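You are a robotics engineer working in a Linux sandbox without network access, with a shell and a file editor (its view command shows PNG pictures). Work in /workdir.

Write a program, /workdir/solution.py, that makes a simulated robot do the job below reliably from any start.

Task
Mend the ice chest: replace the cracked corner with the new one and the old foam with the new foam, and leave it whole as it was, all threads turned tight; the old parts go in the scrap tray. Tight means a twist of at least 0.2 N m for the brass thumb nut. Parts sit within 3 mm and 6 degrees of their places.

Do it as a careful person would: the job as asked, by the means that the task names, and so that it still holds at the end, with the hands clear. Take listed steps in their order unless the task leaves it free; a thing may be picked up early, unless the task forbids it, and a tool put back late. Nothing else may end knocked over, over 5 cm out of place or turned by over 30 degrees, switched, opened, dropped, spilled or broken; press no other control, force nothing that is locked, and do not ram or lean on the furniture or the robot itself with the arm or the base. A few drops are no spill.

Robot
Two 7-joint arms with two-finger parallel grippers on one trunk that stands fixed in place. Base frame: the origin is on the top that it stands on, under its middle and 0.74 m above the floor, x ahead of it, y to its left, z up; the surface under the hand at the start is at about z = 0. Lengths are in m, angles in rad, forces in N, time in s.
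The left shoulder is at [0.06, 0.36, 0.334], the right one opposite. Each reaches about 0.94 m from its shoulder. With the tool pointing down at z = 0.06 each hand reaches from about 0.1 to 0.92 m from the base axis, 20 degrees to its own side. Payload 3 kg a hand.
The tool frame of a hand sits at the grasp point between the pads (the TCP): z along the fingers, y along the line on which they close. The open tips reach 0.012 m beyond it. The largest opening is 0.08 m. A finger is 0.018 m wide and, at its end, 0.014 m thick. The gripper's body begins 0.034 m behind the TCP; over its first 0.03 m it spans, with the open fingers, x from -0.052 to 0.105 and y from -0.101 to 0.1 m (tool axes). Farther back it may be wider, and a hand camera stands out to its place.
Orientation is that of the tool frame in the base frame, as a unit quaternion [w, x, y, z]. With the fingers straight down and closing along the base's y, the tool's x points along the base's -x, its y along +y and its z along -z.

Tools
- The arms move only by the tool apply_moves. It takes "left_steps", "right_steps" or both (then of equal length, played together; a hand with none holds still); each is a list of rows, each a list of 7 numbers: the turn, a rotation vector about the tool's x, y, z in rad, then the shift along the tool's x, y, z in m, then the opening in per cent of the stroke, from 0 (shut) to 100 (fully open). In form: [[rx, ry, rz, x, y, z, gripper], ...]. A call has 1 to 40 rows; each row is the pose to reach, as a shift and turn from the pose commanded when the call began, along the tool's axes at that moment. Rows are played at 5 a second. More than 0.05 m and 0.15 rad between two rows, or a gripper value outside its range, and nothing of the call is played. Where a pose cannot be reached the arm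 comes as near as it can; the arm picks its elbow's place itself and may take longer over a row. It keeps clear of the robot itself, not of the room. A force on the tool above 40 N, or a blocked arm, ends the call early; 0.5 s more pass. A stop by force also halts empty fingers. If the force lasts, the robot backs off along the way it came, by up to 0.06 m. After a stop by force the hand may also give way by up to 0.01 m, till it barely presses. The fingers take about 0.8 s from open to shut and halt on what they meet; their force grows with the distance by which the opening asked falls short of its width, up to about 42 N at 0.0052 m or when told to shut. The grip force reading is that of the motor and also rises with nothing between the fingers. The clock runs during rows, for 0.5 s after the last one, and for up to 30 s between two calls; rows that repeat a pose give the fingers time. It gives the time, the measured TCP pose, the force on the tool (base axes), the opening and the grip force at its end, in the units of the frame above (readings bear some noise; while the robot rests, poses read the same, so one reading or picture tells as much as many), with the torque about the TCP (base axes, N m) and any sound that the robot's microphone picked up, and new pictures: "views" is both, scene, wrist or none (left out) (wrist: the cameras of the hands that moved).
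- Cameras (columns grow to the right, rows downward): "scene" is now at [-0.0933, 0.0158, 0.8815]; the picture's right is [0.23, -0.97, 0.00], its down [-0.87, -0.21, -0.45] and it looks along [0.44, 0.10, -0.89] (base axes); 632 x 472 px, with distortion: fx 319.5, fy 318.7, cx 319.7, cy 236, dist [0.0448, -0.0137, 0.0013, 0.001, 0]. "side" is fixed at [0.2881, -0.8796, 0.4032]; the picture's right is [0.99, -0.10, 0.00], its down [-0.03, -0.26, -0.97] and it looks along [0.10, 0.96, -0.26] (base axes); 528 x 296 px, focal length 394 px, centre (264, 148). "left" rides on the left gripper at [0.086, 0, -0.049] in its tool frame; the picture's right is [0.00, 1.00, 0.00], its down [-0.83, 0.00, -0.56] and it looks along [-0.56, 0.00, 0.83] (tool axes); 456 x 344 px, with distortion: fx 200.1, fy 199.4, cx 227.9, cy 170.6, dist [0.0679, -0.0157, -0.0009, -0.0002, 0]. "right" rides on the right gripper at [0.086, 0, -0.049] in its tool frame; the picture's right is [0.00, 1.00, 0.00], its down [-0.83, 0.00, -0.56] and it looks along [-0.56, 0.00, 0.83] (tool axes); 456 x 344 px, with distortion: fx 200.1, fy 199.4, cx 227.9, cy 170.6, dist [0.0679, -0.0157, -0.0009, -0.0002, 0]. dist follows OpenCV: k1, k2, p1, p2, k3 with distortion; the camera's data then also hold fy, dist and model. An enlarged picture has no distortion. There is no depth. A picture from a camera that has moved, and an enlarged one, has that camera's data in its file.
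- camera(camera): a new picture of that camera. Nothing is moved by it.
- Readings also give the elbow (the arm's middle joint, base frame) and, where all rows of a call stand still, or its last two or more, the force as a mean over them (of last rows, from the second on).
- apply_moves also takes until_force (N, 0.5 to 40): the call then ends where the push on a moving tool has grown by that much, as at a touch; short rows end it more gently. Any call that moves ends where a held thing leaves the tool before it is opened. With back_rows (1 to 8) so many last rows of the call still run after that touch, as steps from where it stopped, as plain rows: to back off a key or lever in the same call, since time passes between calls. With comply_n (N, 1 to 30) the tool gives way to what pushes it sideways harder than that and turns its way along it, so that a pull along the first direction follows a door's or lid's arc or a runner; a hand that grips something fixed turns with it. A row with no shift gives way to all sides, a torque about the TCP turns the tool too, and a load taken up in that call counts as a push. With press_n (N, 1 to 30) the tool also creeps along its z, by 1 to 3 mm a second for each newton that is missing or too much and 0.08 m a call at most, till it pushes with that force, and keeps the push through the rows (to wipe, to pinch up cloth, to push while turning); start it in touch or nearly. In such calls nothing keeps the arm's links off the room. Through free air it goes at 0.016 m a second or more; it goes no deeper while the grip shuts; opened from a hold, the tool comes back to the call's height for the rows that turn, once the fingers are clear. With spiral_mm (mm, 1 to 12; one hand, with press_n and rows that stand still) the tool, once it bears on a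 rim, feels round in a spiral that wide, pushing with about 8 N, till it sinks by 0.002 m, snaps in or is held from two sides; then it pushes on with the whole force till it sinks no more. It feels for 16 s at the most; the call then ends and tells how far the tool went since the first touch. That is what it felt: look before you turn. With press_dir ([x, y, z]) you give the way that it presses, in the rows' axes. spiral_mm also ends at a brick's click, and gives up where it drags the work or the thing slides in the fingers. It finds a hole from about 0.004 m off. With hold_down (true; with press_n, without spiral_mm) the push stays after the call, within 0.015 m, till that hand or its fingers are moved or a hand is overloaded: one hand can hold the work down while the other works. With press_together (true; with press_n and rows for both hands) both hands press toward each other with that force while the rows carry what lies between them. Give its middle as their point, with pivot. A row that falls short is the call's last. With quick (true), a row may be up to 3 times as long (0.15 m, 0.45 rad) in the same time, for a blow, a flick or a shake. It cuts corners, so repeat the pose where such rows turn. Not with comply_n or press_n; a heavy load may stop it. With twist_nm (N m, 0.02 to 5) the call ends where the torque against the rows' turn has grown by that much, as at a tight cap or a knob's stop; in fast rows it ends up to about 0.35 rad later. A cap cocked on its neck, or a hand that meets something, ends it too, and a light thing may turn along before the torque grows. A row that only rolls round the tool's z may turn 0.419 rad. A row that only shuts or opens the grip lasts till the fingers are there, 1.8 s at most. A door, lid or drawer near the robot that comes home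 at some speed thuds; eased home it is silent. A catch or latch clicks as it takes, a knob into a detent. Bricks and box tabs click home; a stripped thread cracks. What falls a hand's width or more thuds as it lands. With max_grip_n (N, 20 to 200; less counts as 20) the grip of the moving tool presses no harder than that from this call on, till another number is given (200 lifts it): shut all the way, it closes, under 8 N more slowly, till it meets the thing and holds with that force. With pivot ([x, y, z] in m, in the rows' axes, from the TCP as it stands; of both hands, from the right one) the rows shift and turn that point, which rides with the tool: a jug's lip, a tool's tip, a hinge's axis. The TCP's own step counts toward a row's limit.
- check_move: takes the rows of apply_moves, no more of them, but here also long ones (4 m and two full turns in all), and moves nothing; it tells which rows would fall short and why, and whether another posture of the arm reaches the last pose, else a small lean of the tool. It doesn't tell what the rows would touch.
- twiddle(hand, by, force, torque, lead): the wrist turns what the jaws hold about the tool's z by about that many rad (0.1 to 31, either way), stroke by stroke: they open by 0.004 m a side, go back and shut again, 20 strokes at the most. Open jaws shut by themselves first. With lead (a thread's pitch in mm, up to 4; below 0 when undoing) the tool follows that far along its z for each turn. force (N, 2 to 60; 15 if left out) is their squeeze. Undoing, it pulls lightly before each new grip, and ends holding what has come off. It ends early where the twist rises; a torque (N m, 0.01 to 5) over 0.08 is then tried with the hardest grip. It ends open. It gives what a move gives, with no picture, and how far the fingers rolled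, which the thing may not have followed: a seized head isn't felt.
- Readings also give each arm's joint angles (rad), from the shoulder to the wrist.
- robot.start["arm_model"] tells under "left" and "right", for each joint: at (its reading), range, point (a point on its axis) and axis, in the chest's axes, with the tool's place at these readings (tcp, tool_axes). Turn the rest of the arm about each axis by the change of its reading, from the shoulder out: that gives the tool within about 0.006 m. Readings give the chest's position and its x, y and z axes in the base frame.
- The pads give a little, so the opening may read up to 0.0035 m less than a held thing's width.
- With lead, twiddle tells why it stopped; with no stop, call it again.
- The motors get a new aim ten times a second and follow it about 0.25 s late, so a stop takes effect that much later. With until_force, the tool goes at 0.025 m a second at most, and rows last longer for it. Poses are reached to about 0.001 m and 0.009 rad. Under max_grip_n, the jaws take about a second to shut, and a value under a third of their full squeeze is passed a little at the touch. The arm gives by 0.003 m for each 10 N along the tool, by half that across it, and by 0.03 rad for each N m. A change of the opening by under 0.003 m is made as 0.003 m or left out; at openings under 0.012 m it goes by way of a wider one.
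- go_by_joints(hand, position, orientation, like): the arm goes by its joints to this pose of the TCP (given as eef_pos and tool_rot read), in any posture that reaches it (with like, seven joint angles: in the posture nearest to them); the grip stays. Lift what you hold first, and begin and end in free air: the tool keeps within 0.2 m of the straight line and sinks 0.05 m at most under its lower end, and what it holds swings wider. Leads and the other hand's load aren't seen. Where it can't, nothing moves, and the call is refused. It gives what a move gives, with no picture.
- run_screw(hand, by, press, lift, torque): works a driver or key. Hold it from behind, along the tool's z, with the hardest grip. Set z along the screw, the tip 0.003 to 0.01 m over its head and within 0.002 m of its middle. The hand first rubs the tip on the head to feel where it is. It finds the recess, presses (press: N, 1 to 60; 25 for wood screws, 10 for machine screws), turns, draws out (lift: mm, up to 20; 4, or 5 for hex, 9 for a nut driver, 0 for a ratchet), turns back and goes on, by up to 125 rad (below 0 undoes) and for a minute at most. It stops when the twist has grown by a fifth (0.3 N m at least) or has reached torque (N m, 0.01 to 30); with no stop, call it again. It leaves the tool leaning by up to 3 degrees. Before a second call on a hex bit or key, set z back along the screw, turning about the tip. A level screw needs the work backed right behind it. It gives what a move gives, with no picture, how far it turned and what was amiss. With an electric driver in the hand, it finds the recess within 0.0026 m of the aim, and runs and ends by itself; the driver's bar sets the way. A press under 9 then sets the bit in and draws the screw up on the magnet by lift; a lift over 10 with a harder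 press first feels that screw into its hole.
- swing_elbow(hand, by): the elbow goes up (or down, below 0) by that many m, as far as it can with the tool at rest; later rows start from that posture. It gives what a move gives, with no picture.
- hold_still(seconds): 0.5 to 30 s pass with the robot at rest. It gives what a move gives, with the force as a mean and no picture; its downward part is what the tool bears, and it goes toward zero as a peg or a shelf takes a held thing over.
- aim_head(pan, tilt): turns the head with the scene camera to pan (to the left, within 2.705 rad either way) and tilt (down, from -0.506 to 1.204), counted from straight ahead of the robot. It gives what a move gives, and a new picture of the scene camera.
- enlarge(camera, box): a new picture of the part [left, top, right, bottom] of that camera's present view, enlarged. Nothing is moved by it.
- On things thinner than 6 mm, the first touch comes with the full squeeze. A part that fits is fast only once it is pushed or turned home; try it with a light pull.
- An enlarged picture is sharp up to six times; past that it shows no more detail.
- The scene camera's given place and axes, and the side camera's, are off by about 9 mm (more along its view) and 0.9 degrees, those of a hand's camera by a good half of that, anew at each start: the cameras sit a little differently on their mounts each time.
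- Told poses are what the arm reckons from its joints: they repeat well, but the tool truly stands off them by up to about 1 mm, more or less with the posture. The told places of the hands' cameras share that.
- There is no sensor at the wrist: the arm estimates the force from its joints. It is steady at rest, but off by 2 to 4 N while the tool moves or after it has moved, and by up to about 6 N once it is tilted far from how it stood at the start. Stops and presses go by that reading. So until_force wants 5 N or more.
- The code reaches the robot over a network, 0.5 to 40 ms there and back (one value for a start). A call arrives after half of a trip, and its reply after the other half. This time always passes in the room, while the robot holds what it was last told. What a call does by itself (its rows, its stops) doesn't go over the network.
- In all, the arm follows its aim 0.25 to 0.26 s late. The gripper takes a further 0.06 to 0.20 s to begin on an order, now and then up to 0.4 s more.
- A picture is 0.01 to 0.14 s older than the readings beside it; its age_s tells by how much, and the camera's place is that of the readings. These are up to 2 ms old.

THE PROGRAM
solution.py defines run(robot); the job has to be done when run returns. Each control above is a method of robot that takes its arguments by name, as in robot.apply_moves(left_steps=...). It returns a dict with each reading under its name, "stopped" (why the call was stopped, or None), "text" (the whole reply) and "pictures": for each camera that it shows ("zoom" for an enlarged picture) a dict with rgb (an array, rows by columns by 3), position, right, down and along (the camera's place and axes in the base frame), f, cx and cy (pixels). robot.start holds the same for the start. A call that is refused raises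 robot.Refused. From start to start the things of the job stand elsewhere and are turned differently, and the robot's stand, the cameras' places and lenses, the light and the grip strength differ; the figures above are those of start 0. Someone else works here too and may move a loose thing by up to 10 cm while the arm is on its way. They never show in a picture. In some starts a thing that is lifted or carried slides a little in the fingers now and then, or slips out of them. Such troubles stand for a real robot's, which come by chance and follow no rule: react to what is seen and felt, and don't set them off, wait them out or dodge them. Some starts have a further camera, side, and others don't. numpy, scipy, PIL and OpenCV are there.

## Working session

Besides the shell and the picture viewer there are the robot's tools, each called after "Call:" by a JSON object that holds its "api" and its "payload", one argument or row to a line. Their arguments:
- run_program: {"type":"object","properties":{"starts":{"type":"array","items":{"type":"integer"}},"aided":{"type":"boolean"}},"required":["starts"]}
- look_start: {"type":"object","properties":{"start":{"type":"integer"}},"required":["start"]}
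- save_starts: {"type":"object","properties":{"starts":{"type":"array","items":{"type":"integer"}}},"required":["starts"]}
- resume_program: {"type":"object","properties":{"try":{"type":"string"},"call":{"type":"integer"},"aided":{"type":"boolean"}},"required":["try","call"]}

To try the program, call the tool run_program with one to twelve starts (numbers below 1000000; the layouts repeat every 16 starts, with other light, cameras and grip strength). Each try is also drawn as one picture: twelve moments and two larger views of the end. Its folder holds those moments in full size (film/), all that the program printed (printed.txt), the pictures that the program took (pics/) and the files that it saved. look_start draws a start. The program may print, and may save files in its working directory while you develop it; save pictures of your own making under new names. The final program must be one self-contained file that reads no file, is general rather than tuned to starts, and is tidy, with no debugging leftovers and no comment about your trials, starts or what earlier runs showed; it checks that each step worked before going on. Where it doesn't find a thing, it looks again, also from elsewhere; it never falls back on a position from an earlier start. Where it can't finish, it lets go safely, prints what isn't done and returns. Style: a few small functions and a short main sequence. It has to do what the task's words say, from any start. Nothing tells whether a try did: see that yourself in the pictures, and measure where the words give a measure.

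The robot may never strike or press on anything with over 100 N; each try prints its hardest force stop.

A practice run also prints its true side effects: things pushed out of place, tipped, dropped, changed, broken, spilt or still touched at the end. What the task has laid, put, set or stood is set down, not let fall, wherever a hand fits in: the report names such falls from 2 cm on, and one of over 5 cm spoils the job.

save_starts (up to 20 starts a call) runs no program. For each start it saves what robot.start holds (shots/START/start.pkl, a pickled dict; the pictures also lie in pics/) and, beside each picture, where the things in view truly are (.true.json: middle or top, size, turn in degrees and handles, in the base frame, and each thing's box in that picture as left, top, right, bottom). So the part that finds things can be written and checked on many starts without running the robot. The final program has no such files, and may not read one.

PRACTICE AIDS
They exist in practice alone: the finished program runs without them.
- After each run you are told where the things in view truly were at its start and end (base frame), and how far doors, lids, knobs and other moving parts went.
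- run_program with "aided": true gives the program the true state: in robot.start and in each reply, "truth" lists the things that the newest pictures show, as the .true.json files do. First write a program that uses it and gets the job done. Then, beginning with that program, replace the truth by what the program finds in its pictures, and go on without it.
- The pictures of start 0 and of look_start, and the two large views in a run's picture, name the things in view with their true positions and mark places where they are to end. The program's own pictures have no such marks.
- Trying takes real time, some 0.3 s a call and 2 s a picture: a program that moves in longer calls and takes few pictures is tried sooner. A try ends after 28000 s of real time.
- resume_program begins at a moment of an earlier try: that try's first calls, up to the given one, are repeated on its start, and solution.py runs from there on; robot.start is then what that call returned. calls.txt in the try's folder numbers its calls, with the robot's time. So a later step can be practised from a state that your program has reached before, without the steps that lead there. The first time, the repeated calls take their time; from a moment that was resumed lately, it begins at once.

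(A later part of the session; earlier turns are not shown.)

```bash
cd /workdir; sed -n 1,400p src/e_job.py
```

```text
# ---------------------------------------------------------------- things

class Thing:
    """Something on the bench: how it looks, the credit from which a match counts, its grips (tool poses in its
    frame) and its pose as last seen."""

    slacks = [FLAT, SEEMING]

    def __init__(self, name, shape, colour, sure, grips=()):
        self.name, self.shape, self.colour, self.sure, self.grips = name, shape, colour, sure, np.array(grips)
        self.rests, self.perches, self.pose = [np.eye(4)], [], None

    @property
    def middle(self):
        return carry(self.pose, self.shape.middle)

    def opening(self, grip):
        """How far the jaws open to go round the thing at a grip."""
        x, y, z = carry(inv(grip), self.shape.edges[:, :3]).T
        return min(2 * abs(y[(abs(x) < 0.014) & (z < 0.014)]).max(initial=0) + 0.013, 0.08)

    def tidied(self, pose):
        return pose


class Part(Thing):
    """A thing that is carried. Its perches are the poses in the chest's frame at which the chest catches it, its
    downs the directions on which it may lie, and its slabs the (frame, thickness, x values, z values) of pairs of
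    opposite faces that lie square to the frame's y. Set down leaning by no more than rights, it ends upright."""

    slacks = [FLAT, ASKEW]

    def __init__(self, name, shape, colour, grips, perches, downs, slabs, rights):
        super().__init__(name, shape, colour, 0.66, grips)
        self.perches, self.slabs, self.rights = perches, slabs, rights
        self.rests = [shape.resting(lying(*down)) for down in [(0, 0, -1)] + downs]
        self.soft, self.reversible = shape is FOAM, shape in (BAR, FOAM)
        self.fallen = False  # it got to where it lies by a fall
        self.top = UP  # where its top is thought to point

    def tilt(self, pose):
        """How far the part is from upright at that pose."""
        return np.minimum(lean(pose), np.pi - lean(pose)) if self.reversible else lean(pose)

    def tidied(self, pose):
        """The pose, turned over if the part looks the same both ways up and its top would point the wrong way."""
        upended = self.shape is not CORNER and pose[:3, 2] @ self.top < -0.2
        return pose @ shift(z=self.shape.size[2]) @ turn(x=np.pi) if upended else pose

    def square_grips(self):
        """Grips with the pads flat on any two opposite faces."""
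        grips = [(frame @ shift(x, 0, z) @ half @ turn(y=angle) @ shift(z=-0.008), thickness)
                 for frame, thickness, xs, zs in self.slabs for x, z in itertools.product(xs, zs)
                 for half in turns(2) for angle in np.arange(24) * np.pi / 12]
        return [grip for grip, thickness in grips
                if lean(self.pose @ grip @ DOWN) < 1.1 and self.opening(grip) < thickness + 0.016]

    def loose_grips(self, depths):
        """Grips from any side, so far below the part's top, that do not sit square on it."""
        top, (x, y, _) = carry(self.pose, self.shape.pieces[0])[:, 2].max(), carry(self.pose, self.shape.heart)
        bites = [inv(self.pose) @ shift(x, y, top - depth) @ yaw @ shift(x=aside) @ turn(y=tilt) @ DOWN
                 for yaw in turns(24) for depth in depths for tilt in (-0.6, -0.3, 0, 0.4, 0.8)
                 for aside in (0, np.sign(tilt or -1) * np.median(self.shape.size) / 3)]
        return [bite @ shift(z=-0.006) for bite in bites if self.shape.gap(bite[None, :3, 3]) < 0]


def all_round(height, radii):
    """Grips on both pairs of a part's sides, from every direction round the line on which the pads close."""
    return [quarter @ shift(radii[0] * np.sin(a), 0, height + (radii[1] + 0.012 * abs(np.sin(a))) * np.cos(a))
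            @ turn(y=a) @ DOWN for quarter in turns(4) for a in np.arange(24) * np.pi / 12]


def level_slab(height):
    """The frame of a slab whose faces look up and down."""
    return shift(z=height) @ turn(x=np.pi / 2)


def make_chest():
    grips = [shift(0.1095 * x, 0.064 * y, 0.173) @ quarter @ DOWN
             for x, y in ((1, 1), (-1, 1), (-1, -1)) for quarter in turns(4)]
    return Thing('ice chest', CHEST, (190, 180, 165), 0.6, grips)


def make_nut():
    grips = [twelfth @ shift(z=0.0145) @ DOWN for twelfth in turns(12)]
    perches = [seat @ shift(z=z) for seat in NUT_SEATS for z in (THREAD, 0)]
    slabs = [(yaw, 0.024, [0], (0.004, 0.008)) for yaw in turns(24)[:12]] + [(level_slab(0.006), 0.012, [0], [0])]
    return Part('thumb nut', NUT, [(150, 110, 40), (225, 205, 110)], grips, perches, [(1, 0, 0)], slabs, 0.8)


def make_bar():
    grips = [half @ shift(x, 0, 0.0135) @ DOWN for half in turns(2) for x in (-0.028, 0.028)]
    along = np.linspace(-0.048, 0.048, 7)
    slabs = [(np.eye(4), 0.0156, along, (0.003, 0.006)), (level_slab(0.0045), 0.009, along, (-0.004, 0.004))]
    return Part('clamp bar', BAR, (170, 160, 150), grips, [BAR_SEAT], [(0, 1, 0)], slabs, 0.97)


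def make_foam(name, colour):
    slabs = [(quarter, 0.04, (-0.007, 0.007), (0.01, 0.028, 0.046)) for quarter in turns(4)[:2]]
    slabs.append((level_slab(0.028), 0.056, (-0.01, 0.01), (-0.01, 0.01)))
    return Part(name, FOAM, colour, all_round(0.028, (0.013, 0.0235)), [FOAM_SEAT], [(1, 0, 0)], slabs, 0.4)


def make_corner(name, colour):
    downs = [(-0.27, 0.27, -0.92), (0, -1, 0), (1, 0, 0), (-0.9, -0.43, 0), (0.43, 0.9, 0), (0, 0, 1)]
    slabs = [(quarter, 0.049, (-0.017, -0.006, 0.005), (0.007, 0.018)) for quarter in turns(4)[:2]]
    slabs += [(quarter @ shift(y=-0.0225), 0.004, (-0.012, 0, 0.012), [-0.018]) for quarter in turns(4)[:2]]
    slabs.append((turn(z=0.75 * np.pi) @ level_slab(0.0015), 0.003, [0.051], (-0.004, 0.004)))
    part = Part(name, CORNER, colour, all_round(0.0125, (0.017, 0.0065)), [CORNER_SEAT], downs, slabs, 0.4)
    part.rests.append(shift(z=0.013) @ part.rests[0])  # on a post of the stand
    return part


class Place:
    """Where a part is to go: its seats in the frame of a base, the offsets by which it gets to one of them,
    how near it has to end, along the base's axes and in angle, and what speaks against each seat."""

    def __init__(self, base, seats, entry=((0, 0, 0.025),), slop=0.0025, angle=0.09, drawbacks=0):
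        self.base, self.seats, self.entry = base, np.array(seats), entry
        self.slop, self.angle, self.drawbacks = np.array(slop), angle, drawbacks

    @property
    def frame(self):
        return np.eye(4) if self.base is None else self.base.pose

    def holds(self, part):
        pose = inv(self.frame) @ part.pose
        return any((abs(carry(pose, part.shape.middle) - carry(seat, part.shape.middle)) < self.slop).all()
                   and near(pose, seat, 1, self.angle) for seat in self.seats)


# ---------------------------------------------------------------- finding

BENCH_TOP = np.array([(x, y, 0) for x in (0.0, 0.62) for y in (-0.5, 0.55)])


def chest_seen(shape, rough, view, radius):
    """The pose, near the rough one, that the chest seems to have in a view whose camera may be off; or None."""
    rests = [turn(z=heading(rough) + yaw) for yaw in (-0.06, 0, 0.06)]
    poses = [fit(shape, pose, [view], SEEMING, 0.01) for pose in search(shape, rests, view, rough[:3, 3], radius)[:2]]
    return likeliest(((support(shape, pose, view)[0], pose) for pose in poses), 0.62)[1]


def hand_eye(shape, rough, views, seen):
    """Corrects the camera in views that each show the chest at a pose of their own, till they agree. Gives the
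    pose on which they agree, or None."""
    misses = np.concatenate([((rough - pose) @ BAR_SEAT)[:3, 3] for pose in seen])
    levers = np.vstack([np.hstack([view.pose[:3, :3], -np.eye(3)[:, :2]]) for view in views])
    offsets = np.linalg.lstsq(levers, misses, rcond=0.05)[0]
    pose = shift(*offsets[3:]) @ rough
    for view in views:
        view.pose = view.pose @ shift(*offsets[:3])
    for reach in (0.008, 0.003):
        pose = fit(shape, pose, views, FLAT, reach, mount=[0.005] * 3 + [0.01] * 3)
    return pose if min(support(shape, pose, view)[0] for view in views) > 0.6 else None


class Scene:
    """The robot's hands and head, and what it knows of the bench."""

    def __init__(self, robot):
        self.left, self.right, self.head = Hand(robot, 'left'), Hand(robot, 'right'), Head(robot)
        self.hand = self.right  # the one at work
        self.chest = make_chest()
        self.tray, self.stand = Thing('scrap tray', TRAY, (122, 52, 43), 0.5), Thing('stand', STAND, (52, 52, 48), 0.5)
        self.nuts, self.bar = [make_nut(), make_nut()], make_bar()
        self.old_corner = make_corner('cracked corner', (165, 145, 100))
        self.new_corner = make_corner('new corner', (205, 195, 180))
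        self.old_foam, self.new_foam = make_foam('old foam', (110, 80, 45)), make_foam('new foam', (220, 190, 105))
        self.parts = [*self.nuts, self.bar, self.old_corner, self.old_foam, self.new_foam, self.new_corner]
        self.chest.pose = np.eye(4)
        for part, seat in zip(self.parts, [*NUT_SEATS, BAR_SEAT, CORNER_SEAT, FOAM_SEAT]):
            part.pose = seat
        self.furniture = [(BENCH, np.eye(4))] + [(ARM_FOOT, shift(*hand.shoulder)) for hand in (self.left, self.right)]
        self.furniture.append((TRUNK, np.eye(4)))

    def riders(self):
        """The parts that lie on the chest or sit in it."""
        return [part for part in self.parts if part.pose is not None and part.pose[2, 3] > 0.1]

    def seated(self, part):
        """Whether the part sits where the chest holds it."""
        return lean(part.pose) < 1 and any(near(part.pose, self.chest.pose @ perch, 0.006) for perch in part.perches)

    def others(self, thing):
        """The (shape, pose) pairs of all things whose place is known, but for this one."""
        own = [thing] + self.riders() * (thing is self.chest)
        return [(other.shape, other.pose) for other in [self.chest, self.tray, self.stand, *self.parts]
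                if other not in own and other.pose is not None] + [(BODY, self.chest.pose)] * (thing is not self.chest)

    def level(self, point, margin=0.0):
        """The height of the surface on which a part would lie under that point."""
        for shape, pose, height in ((BODY, self.chest.pose, DECK), (TRAY, self.tray.pose, 0.004)):
            if pose is not None and shape.gap(carry(inv(pose), [[point[0], point[1], 0.002]]))[0] < margin:
                return height
        return 0.0

    def model(self, thing):
        """The shape to look for; that of the chest includes its riders."""
        if thing is not self.chest:
            return thing.shape
        return joined([(CHEST, np.eye(4))] + [(part.shape, inv(thing.pose) @ part.pose) for part in self.riders()])

    def note(self, thing, pose):
        """Takes down the thing's pose, if there is one, and tells whether there is."""
        if pose is not None:
            for part in self.riders() * (thing is self.chest):
                part.pose = pose @ inv(thing.pose) @ part.pose
            thing.pose = pose
        return pose is not None

    def vacant(self, thing, pose, view):
        """Whether the thing can be at that pose: neither in another solid, nor where the view shows its twin."""
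        heart, solids = carry(pose, thing.shape.heart), self.furniture + self.others(thing)
        twins = [view.flatten(carry(where, shape.heart), heart[2]) for shape, where in solids if shape is thing.shape]
        limits = {thing.shape: 0.009, **dict.fromkeys((CHEST, BODY, BENCH, ARM_FOOT, LEAFLET), -0.004)}
        return (all(shape.gap(carry(inv(where), [heart])) > limits[shape] for shape, where in solids if shape in limits)
                and all(np.linalg.norm(twin - heart) > thing.shape.size.min() / 3 for twin in twins))

    def grounded(self, thing, pose, view):
        """The pose of a match, made to agree with the surface on which the thing lies."""
        if not isinstance(thing, Part):
            return view.levelled(pose, self.model(thing).middle)
        lowest = thing.shape.corners[carry(pose, thing.shape.corners)[:, 2].argmin()]
        level = self.level(carry(pose, lowest))
        return thing.tidied(view.raised(pose, lowest, level) if level - carry(pose, lowest)[2] < 0.012 else pose)

    def match(self, thing, guesses, views):
        """The credit and the pose of the best match near one of the guesses. One that had to leave the guess's
        level or lean counts only if more of its outline is borne out."""
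        shape, best = self.model(thing), (0.0, None)
        for guess in guesses:
            poses = [fit(shape, guess, views, slack, max(0.006, shape.size.max() / 25)) for slack in thing.slacks]
            lengths = [sum(support(shape, pose, view)[1] for view in views) for pose in poses]
            for rank, pose in enumerate(poses[:1 + np.argmax(lengths)]):
                merit = np.mean([credit(shape, pose, view, thing.colour) for view in views]) - 0.07 * rank
                if merit > best[0] and self.vacant(thing, pose, views[0]):
                    best = merit, self.grounded(thing, pose, views[0])
        return best

    def view_of(self, thing, camera, middle, margin):
        return camera.look(around(middle, thing.shape.size.max() / 2 + margin), self.others(thing))

    def confirm(self, thing, camera, pose):
        """Looks whether the thing is at about that pose."""
        merit, pose = self.match(thing, [pose], [self.view_of(thing, camera, carry(pose, thing.shape.middle), 0.012)])
        return merit > thing.sure and self.note(thing, pose)

    def leads(self, thing, camera, hint):
        """Places where the thing's colour shows and nothing else is known to be, each on its surface."""
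        region, top = BENCH_TOP if hint is None else around(hint, 0.25), 0.8 * thing.shape.corners[:, 2].max()
        wide = camera.look(region, self.others(thing) + self.furniture[1:])
        rays = blobs(wide, thing.colour, np.median(thing.shape.size) / wide.grain(region.mean(0)))
        for ray, level in itertools.product(rays, (DECK, 0) if isinstance(thing, Part) else [0]):
            x, y, z = wide.flatten(ray, level + top)
            on_bench = (abs((x, y) - BENCH_TOP.mean(0)[:2]) < np.ptp(BENCH_TOP, axis=0)[:2] / 2 + 0.05).all()
            if on_bench and self.level((x, y), 0.015) >= level and wide.shows(np.array([[x, y, z]]))[0]:
                yield np.array([x, y, level])

    def follow(self, thing, views, place, radius, coarse=False):
        """The best match for the thing within the radius of a place: as it lies at rest, or (coarse) anyhow."""
        rests = [thing.shape.resting(lying(*down)) for down in directions(80)] if coarse else thing.rests
        rests = [shift(z=place[2]) @ yaw @ rest for rest in rests for yaw in turns(24 if coarse else 48)]
        guesses = [pose for view in views for pose in search(self.model(thing), rests, view, place, radius, coarse)[:2]]
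        return self.match(thing, guesses, views)

    def matches(self, thing, camera, hint):
        """Matches for the thing in what a camera sees from where it is, the likelier ones first."""
        if hint is not None:
            yield self.follow(thing, [self.view_of(thing, camera, hint, 0.11)], hint, 0.11)
        radius, looks = 0.015 + thing.shape.size.max() / 4, []
        for place in itertools.islice(self.leads(thing, camera, hint), 8):
            looks.append(([self.view_of(thing, camera, place + (0, 0, thing.shape.size[2] / 2), radius)], place))
            yield self.follow(thing, *looks[-1], radius)
        yield from (self.follow(thing, *look, radius, coarse=True) for look in looks[:3] if isinstance(thing, Part))

    def spot(self, thing, camera, hint=None):
        """Searches for the thing with a camera, from where that is."""
        return (any(self.confirm(thing, camera, self.chest.pose @ perch) for perch in thing.perches)
                or self.note(thing, likeliest(self.matches(thing, camera, hint), thing.sure)[1]))

    def peers(self, thing, place):
        """Takes the working hand's camera over a place, from one side after another, and gives the hand each time."""
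        hand, points = self.bring_out(self.hand), around(place + (0, 0, 0.02), 0.02)
        poses = {roll: hand.over(place, 0.31, roll) @ shift(x=0.03) for roll in np.linspace(-2.4, 2.4, 9)}
        merits = {roll: hand.would_see(pose, points, self.others(thing)) - abs(roll - hand.roll) / 100
                  for roll, pose in poses.items()}
        while merits and max(merits.values()) > 0.1:
            roll = max(merits, key=merits.get)
            del merits[roll]
            if hand.reaches(high(hand.pose), poses[roll]) and hand.travel(poses[roll]):
                yield hand
                merits = {other: merit + min(abs(other - roll), 2) / 6 for other, merit in merits.items()}

    def examine(self, part):
        """Looks at a part that was spotted from two more sides, and tells whether it is truly there."""
        rough, middle = part.pose, part.middle
        views = [self.view_of(part, hand, middle, 0.025) for hand in itertools.islice(self.peers(part, middle), 2)]
        if views:
            place = np.array([*middle[:2], DECK * (middle[2] > 0.12)])
            searches = (self.follow(part, views, place, 0.025, coarse) for coarse in (False, True))
            part.pose = likeliest(itertools.chain([self.match(part, [rough], views)], searches), 0.6)[1]
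        return part.pose is not None

    def outlooks(self, thing, last):
        """Cameras and hints for a search: round the last place, then with the head, then all over the bench."""
        places = [np.array([x, y, 0]) for x in (0.14, 0.33, 0.52) for y in (-0.3, -0.1, 0.1, 0.3, 0.48)]
        if last is not None:
            places.sort(key=lambda place: np.linalg.norm(place - last))
            yield self.hand, last
            yield from ((hand, last) for hand in itertools.islice(self.peers(thing, last), 2))
        self.stow(self.left, self.right)
        yield self.head, None
        yield from ((hand, place) for place in places for hand in itertools.islice(self.peers(thing, place), 1))

    def find(self, thing, last=None):
        """Searches for a thing; a part that was lost over the chest may have moved with it."""
        is_part = isinstance(thing, Part)
        if last is not None:
            last = np.array([last[0], last[1], self.level(last) * is_part])
        if is_part:
            thing.pose, before = None, self.chest.pose
            if last is not None and last[2] == DECK:
                self.sight(self.chest)
                last = carry(self.chest.pose @ inv(before), last)
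        if not any(self.spot(thing, camera, hint) and (not is_part or self.examine(thing))
                   for camera, hint in self.outlooks(thing, last)):
            raise Trouble(f'the {thing.name} cannot be found')

    def sight(self, thing):
        """Brings a thing's pose up to date, and tells whether the working hand saw it where it should be."""
        if self.confirm(thing, self.hand, thing.pose):
            return True
        self.find(thing, thing.middle)
        return False

    def take_stock(self, fallen):
        """Looks whether the things on the bench are still where they were before a part fell among them."""
        for thing in (self.tray, self.stand, self.new_foam, self.new_corner):
            if thing is not fallen and thing.pose is not None and thing not in self.riders():
                self.stow(self.left, self.right)
                if not self.confirm(thing, self.head, thing.pose):
                    self.bring_out(self.right)
                    with contextlib.suppress(Trouble):
                        self.find(thing, thing.middle)

    def calibrate(self, hand):
        """Finds how the hand's camera sits on its mount, and where the chest is, from views all round."""
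        shape, views, seen = self.model(self.chest), [], []
        for roll, ahead, aside, height in ((-1.8, 0, 0, 0.34), (-1.8, 0, 0.05, TRAVEL), (0, 0, -0.06, TRAVEL),
                                           (1.8, 0.04, 0, TRAVEL)):
            middle = (self.chest.pose @ BAR_SEAT)[:3, 3]
            pose = hand.over(carry(hand.over(middle, height, roll), (ahead, aside, 0)), height, roll)
            if hand.reaches(high(hand.pose), pose) and hand.travel(pose):
                view = hand.look(around(middle, 0.07 if views else 0.12), self.others(self.chest))
                found = chest_seen(shape, self.chest.pose, view, 0.04 if views else 0.11)
                if found is not None:
                    views.append(view), seen.append(found)
                    self.note(self.chest, view.levelled(found, shape.middle))
                elif not views:
                    return
        pose = hand_eye(shape, self.chest.pose, views, seen) if len(views) > 2 else None
        if self.note(self.chest, pose):
            hand.correction, hand.calibrated = inv(views[0].told) @ views[0].pose, True

    def stow(self, *hands):
        for hand in hands:
            if not hand.stowed:
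                hand.swing(2.8 * hand.sign)

    def bring_out(self, hand):
        """Makes this the working hand, with the other out of its way."""
        self.stow(self.left if hand is self.right else self.right)
        if hand.stowed:
            hand.go_home()
        self.hand = hand
        return hand

    def survey(self):
        """Finds everything with the head, then the chest exactly with the right hand."""
        loose = [self.tray, self.stand, self.new_foam, self.new_corner]
        for _ in range(3):
            self.find(self.chest)
            for thing in loose:
                self.spot(thing, self.head)
            rough = self.chest.pose
            self.calibrate(self.bring_out(self.right))
            if self.right.calibrated:
                break
        else:
            raise Trouble('the ice chest cannot be made out from near by')
        error, eye = shift(*(self.chest.pose - rough)[:3, 3]), camera_pose(self.head.lens)
        if not near(error, np.eye(4), 0.035):
            error = np.eye(4)
        self.head.correction = inv(eye) @ error @ eye
        for thing in loose:
            if thing.pose is not None:
                thing.pose = error @ thing.pose
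        for thing in loose:
            if thing.pose is None and thing is not self.stand:
```

```bash
cd /workdir; sed -n 401,780p src/e_job.py
```

```text
                self.find(thing)
        self.furniture.append((LEAFLET, shift(*self.tray.pose[:2, 3])))


# ---------------------------------------------------------------- planning

CHANCE = np.random.default_rng(0)


def hand_fits(scene, hand, part, pose, grip):
    """Whether the hand has room round the part at that pose, on its way in, and to close on the part alone."""
    solids, opening = scene.furniture + scene.others(part), part.opening(grip)
    return (all(hand.clears(pose @ grip @ shift(z=back), opening, solids + [(part.shape, pose)]) for back in (0, -0.03))
            and hand.clears(pose @ grip, opening - 0.014, solids))


def seat_costs(scene, part, place):
    """What speaks against each of the place's seats: its own drawback, a long way, and parts that lie there."""
    goals = place.frame @ place.seats
    costs = place.drawbacks + np.linalg.norm((goals - part.pose)[:, :3, 3], axis=1)
    parts = [(shape, pose) for shape, pose in scene.others(part) if shape in (NUT, BAR, FOAM, CORNER)]
    if place.base is not None:
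        costs += [20 * any(part.shape.meets(shape, inv(goal) @ pose, 0.008) for shape, pose in parts) for goal in goals]
    return costs


def ways(scene, hand, part, grips, place, spurned):
    """The costs, grips and seats with which the hand has room to get the part to the place, the easiest first."""
    goals, extra = place.frame @ place.seats, seat_costs(scene, part, place)
    strains = hand.strain(part.pose @ np.reshape(grips, (-1, 4, 4)))
    options = [(grip, strain + 30 * part.opening(grip) + hand.strain(goals @ grip) + extra)
               for grip, strain in zip(grips, strains) if strain < np.inf]
    options.sort(key=lambda option: option[1].min())

    def fresh(pose):
        return not any(near(pose, other, 0.03, 0.4) for other in spurned)

    takes = list(itertools.islice(((grip, costs) for grip, costs in options if costs.min() < np.inf
                                   and fresh(part.pose @ grip) and hand_fits(scene, hand, part, part.pose, grip)), 40))
    costs = np.array([costs for _, costs in takes])
    for index in np.argsort(costs, axis=None)[:min(np.isfinite(costs).sum(), 4000)]:
        grip, k = takes[index // len(goals)][0], index % len(goals)
        if fresh(part.pose @ grip) and fresh(goals[k] @ grip) and hand_fits(scene, hand, part, goals[k], grip):
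            yield costs.flat[index], grip, place.seats[k]


def reachable(hand, source, target=None):
    """Whether the arm gets to the source, and on to the target, from where it is or else from its home."""
    route = [high(standoff(source)), standoff(source), source @ shift(z=-0.03), source]
    route += [] if target is None else [high(source), high(target), target]
    return hand.reaches(high(hand.pose), *route) or hand.go_home() and hand.reaches(*route)


def plan(scene, hands, part, grips, place):
    """The easiest of the hands, grips and seats that get the part to the place, or None."""
    options = []
    for hand in hands:
        spurned = list(hand.spurned)
        found = ways(scene, hand, part, grips, place, spurned)
        options += [(first[0] + 2 * (hand is not scene.right), hand, itertools.chain([first], found), spurned)
                    for first in itertools.islice(found, 1)]
    for _, hand, found, spurned in sorted(options, key=lambda option: option[0]):
        scene.bring_out(hand)
        for _, grip, seat in itertools.islice(found, 20):
            source, target = part.pose @ grip, place.frame @ seat @ grip
            if reachable(hand, source, target):
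                return hand, grip, seat
            spurned.append(target if reachable(hand, source) else source)
    return None


def can_right(scene, part, pose):
    """Whether a hand has room to grip the part at that pose while leaning toward its top, as it must to right it."""
    grips = part.grips[(lean(pose @ part.grips @ DOWN) < 0.6) & (part.tilt(part.grips @ DOWN) < np.pi / 2 - 0.42)]
    return any(hand.strain(pose @ grip) < np.inf and hand_fits(scene, hand, part, pose, grip)
               for hand in (scene.right, scene.left) for grip in grips)


def open_spots(scene, part):
    """Some spots on the bench, picked by chance so that a second go differs, and what speaks for each: room round it,
    and that both hands reach it."""
    spots = np.column_stack([CHANCE.uniform((0.13, -0.28), (0.58, 0.48), (600, 2)), np.zeros(600)])
    room = np.min([shape.gap(carry(inv(pose), spots)) - {BODY: 0.05, TRUNK: 0.05, ARM_FOOT: 0.17}.get(shape, 0)
                   for shape, pose in scene.furniture[1:] + scene.others(part)], axis=0).clip(None, 0.1)
    shared = np.all([np.hypot(*(spots[:, :2] - hand.shoulder).T) < 0.76 for hand in (scene.left, scene.right)], axis=0)
    roomy = room > min(0.055, room.max() - 0.01)
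    return [(spots[k], 25 * room[k] + 3 * shared[k]) for kind in (shared, ~shared)
            for k in np.flatnonzero(roomy & kind)[:7]]


def relays(scene, part):
    """Places on the bench at which to grip a part anew: where it ends upright, else on its side, else at least no
    further from upright than it is. It is set down leaning if need be, and settles by itself."""
    angles = np.radians([*range(-165, 181, 15), -22, 22, -55, 55])
    tips = [turn(*axis * angle) for axis in np.eye(3)[:2] for angle in angles] + [lying(*-part.pose[2, :3])]
    tips = [tip for tip in tips if part.tilt(tip) < part.tilt(part.pose) + 0.1]
    for least, most in ((-1, part.rights), (part.rights, 1.9), (1.9, 4)):
        rests = [part.shape.resting(tip) for tip in tips if least < part.tilt(tip) <= most]
        seats, drawbacks = [], []
        for spot, merit in open_spots(scene, part):
            for yaw, rest in itertools.product(turn(z=CHANCE.uniform(0, 1)) @ turns(6), rests):
                seat, tilt = shift(*spot) @ yaw @ rest, part.tilt(rest)
                promise = abs(tilt - np.pi / 2) < 0.1 and can_right(scene, part, seat)
                for height in (0, 0.017) if part.shape in (BAR, NUT) else [0]:
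                    seats.append(shift(z=height) @ seat)
                    drawbacks.append(3 * tilt - 4 * promise - merit + 200 * height)
        if seats:
            yield Place(None, seats, slop=0.02, drawbacks=np.array(drawbacks))


def way_to(scene, part, places):
    """The first of the places that the part can get to, with the hand, grip and seat for it; or None. Any grip will
    do for a part that lies free and a place that is roomy."""
    for place in places:
        choices = [lambda: part.grips]
        if place.slop.min() >= 0.01 and not scene.seated(part):
            choices += [part.square_grips, lambda: part.loose_grips((0.011, 0.02)), lambda: part.loose_grips([0.003])]
        for grips in choices:
            way = plan(scene, (scene.right, scene.left), part, grips(), place)
            if way:
                return place, *way
    return None


def way_aside(scene, part):
    """The shift of the chest that leaves the most room round a part on the bench; none if it is not in the way."""
    solids = scene.furniture[1:] + scene.others(scene.chest)

    def room(offset):
        gap = BODY.gap(carry(inv(shift(*offset) @ scene.chest.pose), [part.middle * (1, 1, 0) + (0, 0, 0.07)]))[0]
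        return min(gap, 0.15) - 0.3 * np.linalg.norm(offset)

    def free(offset):
        poses = [shift(*offset * share) @ scene.chest.pose for share in (0.33, 0.67, 1)]
        return (0.1 < poses[-1][0, 3] < 0.55 and abs(poses[-1][1, 3]) < 0.42
                and not any(BODY.meets(shape, inv(pose) @ where, 0.001) for pose in poses for shape, where in solids))

    offsets = [carry(yaw, (length, 0, 0)) for length in (0.03, 0.06, 0.09, 0.12) for yaw in turns(16)]
    return max([np.zeros(3), *filter(free, offsets)], key=room) * (part not in scene.riders())


def low_way(scene, hand, part, goal):
    """Tool poses that take the held part to the goal, each no higher than it has to be."""
    solids = [(BENCH, shift(z=0.045))] + scene.furniture[4:] + scene.others(part)
    poses, heights = [hand.pose] + hand.path([goal], 0.02, 0.11), []
    for pose in poses:
        lifts = (shift(z=lift) @ pose for lift in np.arange(0, 0.3, 0.01))
        heights.append(next((up for up in lifts if hand.clears(up, hand.width, solids, 0.012)), high(pose))[2, 3])
    return [shift(z=max(heights[max(k - 1, 0):k + 2]) - pose[2, 3]) @ pose for k, pose in enumerate(poses)] + [goal]


# ---------------------------------------------------------------- handling

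def reach_round(scene, hand, part, grip):
    """Brings the open fingers round the part. Fails, with the part's pose up to date, if it lies otherwise."""
    planned, hand.opening = part.pose, part.opening(grip)
    hand.travel(standoff(planned @ grip))
    if part in scene.riders():
        scene.sight(scene.chest)
    scene.sight(part)
    if not near(part.pose, planned, 0.015, 0.15) or not hand_fits(scene, hand, part, part.pose, grip):
        return False
    target = part.pose @ grip
    if hand.travel(target @ shift(z=-0.03)) and hand.go(target, step=0.005, until_force=TOUCH):
        return True
    hand.spurned.append(target)
    hand.go(hand.pose @ shift(z=-0.03))
    return False


def take(scene, hand, part, grip):
    """Grips the part, unscrews it if it is a nut on a stud, and tells whether it is held."""
    if not reach_round(scene, hand, part, grip):
        return False
    hand.jaws(0, 20 if part.soft else 200)
    if hand.holding and part in scene.nuts and scene.seated(part):
        any(hand.twiddle(by=-31, lead=-1) for _ in range(6))
    if hand.holding:
        part.pose, hand.load = None, [(part.shape, inv(grip))]
    else:
        hand.spurned.append(hand.pose)
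        hand.let_go(part.opening(grip))
        scene.sight(part)
    return hand.holding


def grip_seen(hand, part, grip):
    """The grip as the hand's camera shows it, or the given one if the picture does not tell."""
    hand.load, size = [], part.shape.size
    view = hand.look(around(carry(hand.pose @ inv(grip), part.shape.middle), size.max() / 2 + 0.015), [])
    squash = np.diag([1, hand.width / size[1] if part.soft else 1, 1, 1])
    guesses = (hand.pose @ shift(z=slide) @ turn(y=swing) @ squash @ inv(grip)
               for swing in (0, -0.25, 0.25) for slide in (0, 0.007, 0.014, 0.021))
    poses = (fit(part.shape, guess, [view], IN_HAND, 0.006, hand.pose[:3, :3]) for guess in guesses)
    pose = likeliest(((credit(part.shape, pose, view, part.colour), pose) for pose in poses), part.sure)[1]
    if pose is not None:
        grip = grip @ squash @ inv(grip) @ inv(pose) @ hand.pose
    hand.load = [(part.shape, inv(grip))]
    return grip


def lower(hand, place, seat, grip):
    """Takes the held part in to its seat, and tells whether it got there before it met anything."""
    for offset in (*place.entry, (0, 0, -0.0005)):
        if not hand.go(place.frame @ shift(*offset) @ seat @ grip, step=0.005, until_force=TOUCH):
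            break
    return near(hand.pose, place.frame @ seat @ grip, place.slop.min())


def put(scene, hand, part, grip, place, seat):
    """Carries the held part to a seat of the place, or back if it does not go in, and lets go there.
    Notes where the part then lies, wherever that is."""
    source, opening = hand.pose, part.opening(grip)
    for _ in range(4):
        goal = place.frame @ shift(*place.entry[0]) @ seat @ grip
        arrived = hand.go(*low_way(scene, hand, part, goal)) or hand.holding and hand.travel(goal)
        if not hand.holding:
            break
        grip = grip_seen(hand, part, grip)
        if arrived and (place.base is None or scene.sight(place.base)) and lower(hand, place, seat, grip):
            break
    else:
        hand.spurned.append(place.frame @ seat @ grip)
        hand.travel(shift(z=0.03) @ source)
        hand.go(source, step=0.005, until_force=TOUCH)
    part.fallen = not hand.holding
    part.top = UP if part.fallen or part.reversible else (hand.pose @ inv(grip))[:3, 2]
    if part.fallen:
        hand.load = []
        scene.find(part, hand.pose[:3, 3])
        if part not in scene.riders():
            scene.take_stock(part)
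    else:
        part.pose = hand.pose @ inv(grip)
        hand.let_go(opening)
        scene.sight(part)


def slide_chest(scene, offset):
    """Drags the chest over the bench by one of its feet, and gives the shift by which it went."""
    chest, hand, start = scene.chest, scene.right, scene.chest.pose
    place = Place(None, [shift(*offset) @ start])
    for _ in range(3 * (np.linalg.norm(offset) > 0.01)):
        way = plan(scene, [hand], chest, chest.grips, place)
        if way and reach_round(scene, hand, chest, grip := way[1]):
            hand.jaws(0)
            held = hand.pose
            hand.go(shift(*offset) @ held, step=0.005, until_force=25)
            scene.note(chest, shift(*(hand.pose - held)[:2, 3]) @ chest.pose)
            hand.let_go(chest.opening(grip))
            scene.sight(chest)
            break
    return (chest.pose - start)[:3, 3]


def move(scene, part, place):
    """Brings the part to the place, by way of the open bench if need be; one that fell there is set down anew.
    If the chest keeps the hands from the part, it is slid aside and afterwards back."""
    scene.left.spurned, scene.right.spurned, aside, balked = [], [], np.zeros(3), 0
    for _ in range(30):
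        if part.pose is None:
            scene.find(part)
        there = place.holds(part)
        way = None if there and not part.fallen else way_to(scene, part, [place])
        if there and not way:
            slide_chest(scene, -aside)
            return
        way = way or way_to(scene, part, relays(scene, part))
        if way:
            stop, hand, grip, seat = way
            if not hand.calibrated:
                scene.calibrate(hand)
            if take(scene, hand, part, grip):
                put(scene, hand, part, grip, stop, seat)
        elif (balked := balked + 1) > 5:
            break
        else:
            scene.left.spurned, scene.right.spurned = [], []
            aside += slide_chest(scene, way_aside(scene, part))
            scene.find(part, part.middle)
    raise Trouble(f'the {part.name} does not get to its place')


def on_stud(scene, seat):
    """The place of a nut that rests on a stud's tip or is screwed on to it."""
    seats = [seat @ shift(z=THREAD) @ yaw for yaw in turns(12)]
    return Place(scene.chest, seats, [(0, 0, 0.02), (0, 0, 0.005)], (0.004, 0.004, 0.009), 0.4)


def start_nut(scene, nut, seat):
    """Sets the nut on its stud, unless it is there. It takes the thread only one way up: if it slides down the stud,
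    it is turned over."""
    place = on_stud(scene, seat)
    for _ in range(6):
        if place.holds(nut):
            return
        move(scene, nut, place)
        if nut.pose[2, 3] < seat[2, 3] + THREAD / 2:
            nut.top = -UP
            nut.pose = nut.tidied(nut.pose)
    raise Trouble(f'a {nut.name} does not take the thread')


def fasten(scene, nut, seat):
    """Sets the nut on its stud and turns it till it is tight on the bar; where the fingers slip first, a little
    less twist is asked for."""
    hand, place = scene.right, on_stud(scene, seat)
    for torque in (0.35, 0.35, 0.35, 0.32, 0.29, 0.27, 0.25, 0.25):
        start_nut(scene, nut, seat)
        way = plan(scene, [hand], nut, nut.grips, place)
        if way and reach_round(scene, hand, nut, grip := way[1]):
            stop = hand.twiddle(by=31, lead=1, torque=torque)
            nut.pose = shift(z=(hand.pose @ inv(grip) - nut.pose)[2, 3]) @ nut.pose
            hand.let_go(nut.opening(grip))
            scene.sight(scene.chest)
            scene.sight(nut)
            if 'torque asked' in stop and near(nut.pose, scene.chest.pose @ seat, 0.002):
                return
    raise Trouble(f'a {nut.name} does not get tight')


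# ---------------------------------------------------------------- the job

def on_deck(scene, part, spots):
    """A place on the chest's upturned bottom where a part waits."""
    seats = [shift(x, y, DECK) @ yaw for x, y in spots
             for yaw in (turns(12) if part in scene.nuts else turns(4)[1::2])]
    return Place(scene.chest, seats, slop=0.01, angle=0.4)


def in_tray(scene, part):
    seats = [shift(x, 0, 0.004) @ yaw @ rest for x in (-0.05, 0.05) for yaw in turns(8) for rest in part.rests[:7]]
    return Place(scene.tray, seats, [(0, 0, 0.04)], (0.051, 0.05, 0.02), np.pi, lean(np.array(seats)) / 2)


def in_chest(scene, seats, drop, offset):
    """A place that a part enters from above, and for the first of the way (drop) outside the chest's corner."""
    entry = [(offset, -offset, drop[0]), (offset, -offset, drop[1]), (0, 0, drop[1])]
    return Place(scene.chest, seats, entry)


def steps(scene):
    """The job: for each step its words, and the function and the arguments that do it."""
    nuts, bar = scene.nuts, scene.bar
    nut_spots = [(0.005, -0.03), (0.005, 0.03)]
    return [('take the first nut off', move, nuts[0], on_deck(scene, nuts[0], nut_spots)),
            ('take the second nut off', move, nuts[1], on_deck(scene, nuts[1], nut_spots)),
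            ('take the bar off', move, bar, on_deck(scene, bar, [(-0.045, 0)])),
            ('scrap the cracked corner', move, scene.old_corner, in_tray(scene, scene.old_corner)),
            ('scrap the old foam', move, scene.old_foam, in_tray(scene, scene.old_foam)),
            ('fit the new foam', move, scene.new_foam,
             in_chest(scene, [FOAM_SEAT @ quarter for quarter in turns(4)], (0.045, 0.013), 0.002)),
            ('fit the new corner', move, scene.new_corner, in_chest(scene, [CORNER_SEAT], (0.052, 0.023), 0.003)),
            ('put the bar back', move, bar, in_chest(scene, [BAR_SEAT @ half for half in turns(2)], (0.03, 0.02), 0)),
            ('tighten the first nut', fasten, nuts[0], NUT_SEATS[0]),
            ('tighten the second nut', fasten, nuts[1], NUT_SEATS[1])]


def withdraw(scene):
    """Sets down what the working hand may still hold, and takes it clear of the bench."""
    hand = scene.hand
    if hand.holding:
        hand.go(shift(z=0.013 - hand.pose[2, 3]) @ hand.pose, step=0.005, until_force=TOUCH)
        hand.let_go(hand.width + 0.025)
    scene.stow(hand)


def run(robot):
    scene = Scene(robot)
    todo = steps(scene)
    try:
        scene.survey()
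        while todo:
            _, action, part, where = todo[0]
            action(scene, part, where)
            todo.pop(0)
    except (Trouble, robot.Refused) as trouble:
        print(f'Stopped: {trouble}. Not done:', '; '.join(step[0] for step in todo))
    withdraw(scene)
```

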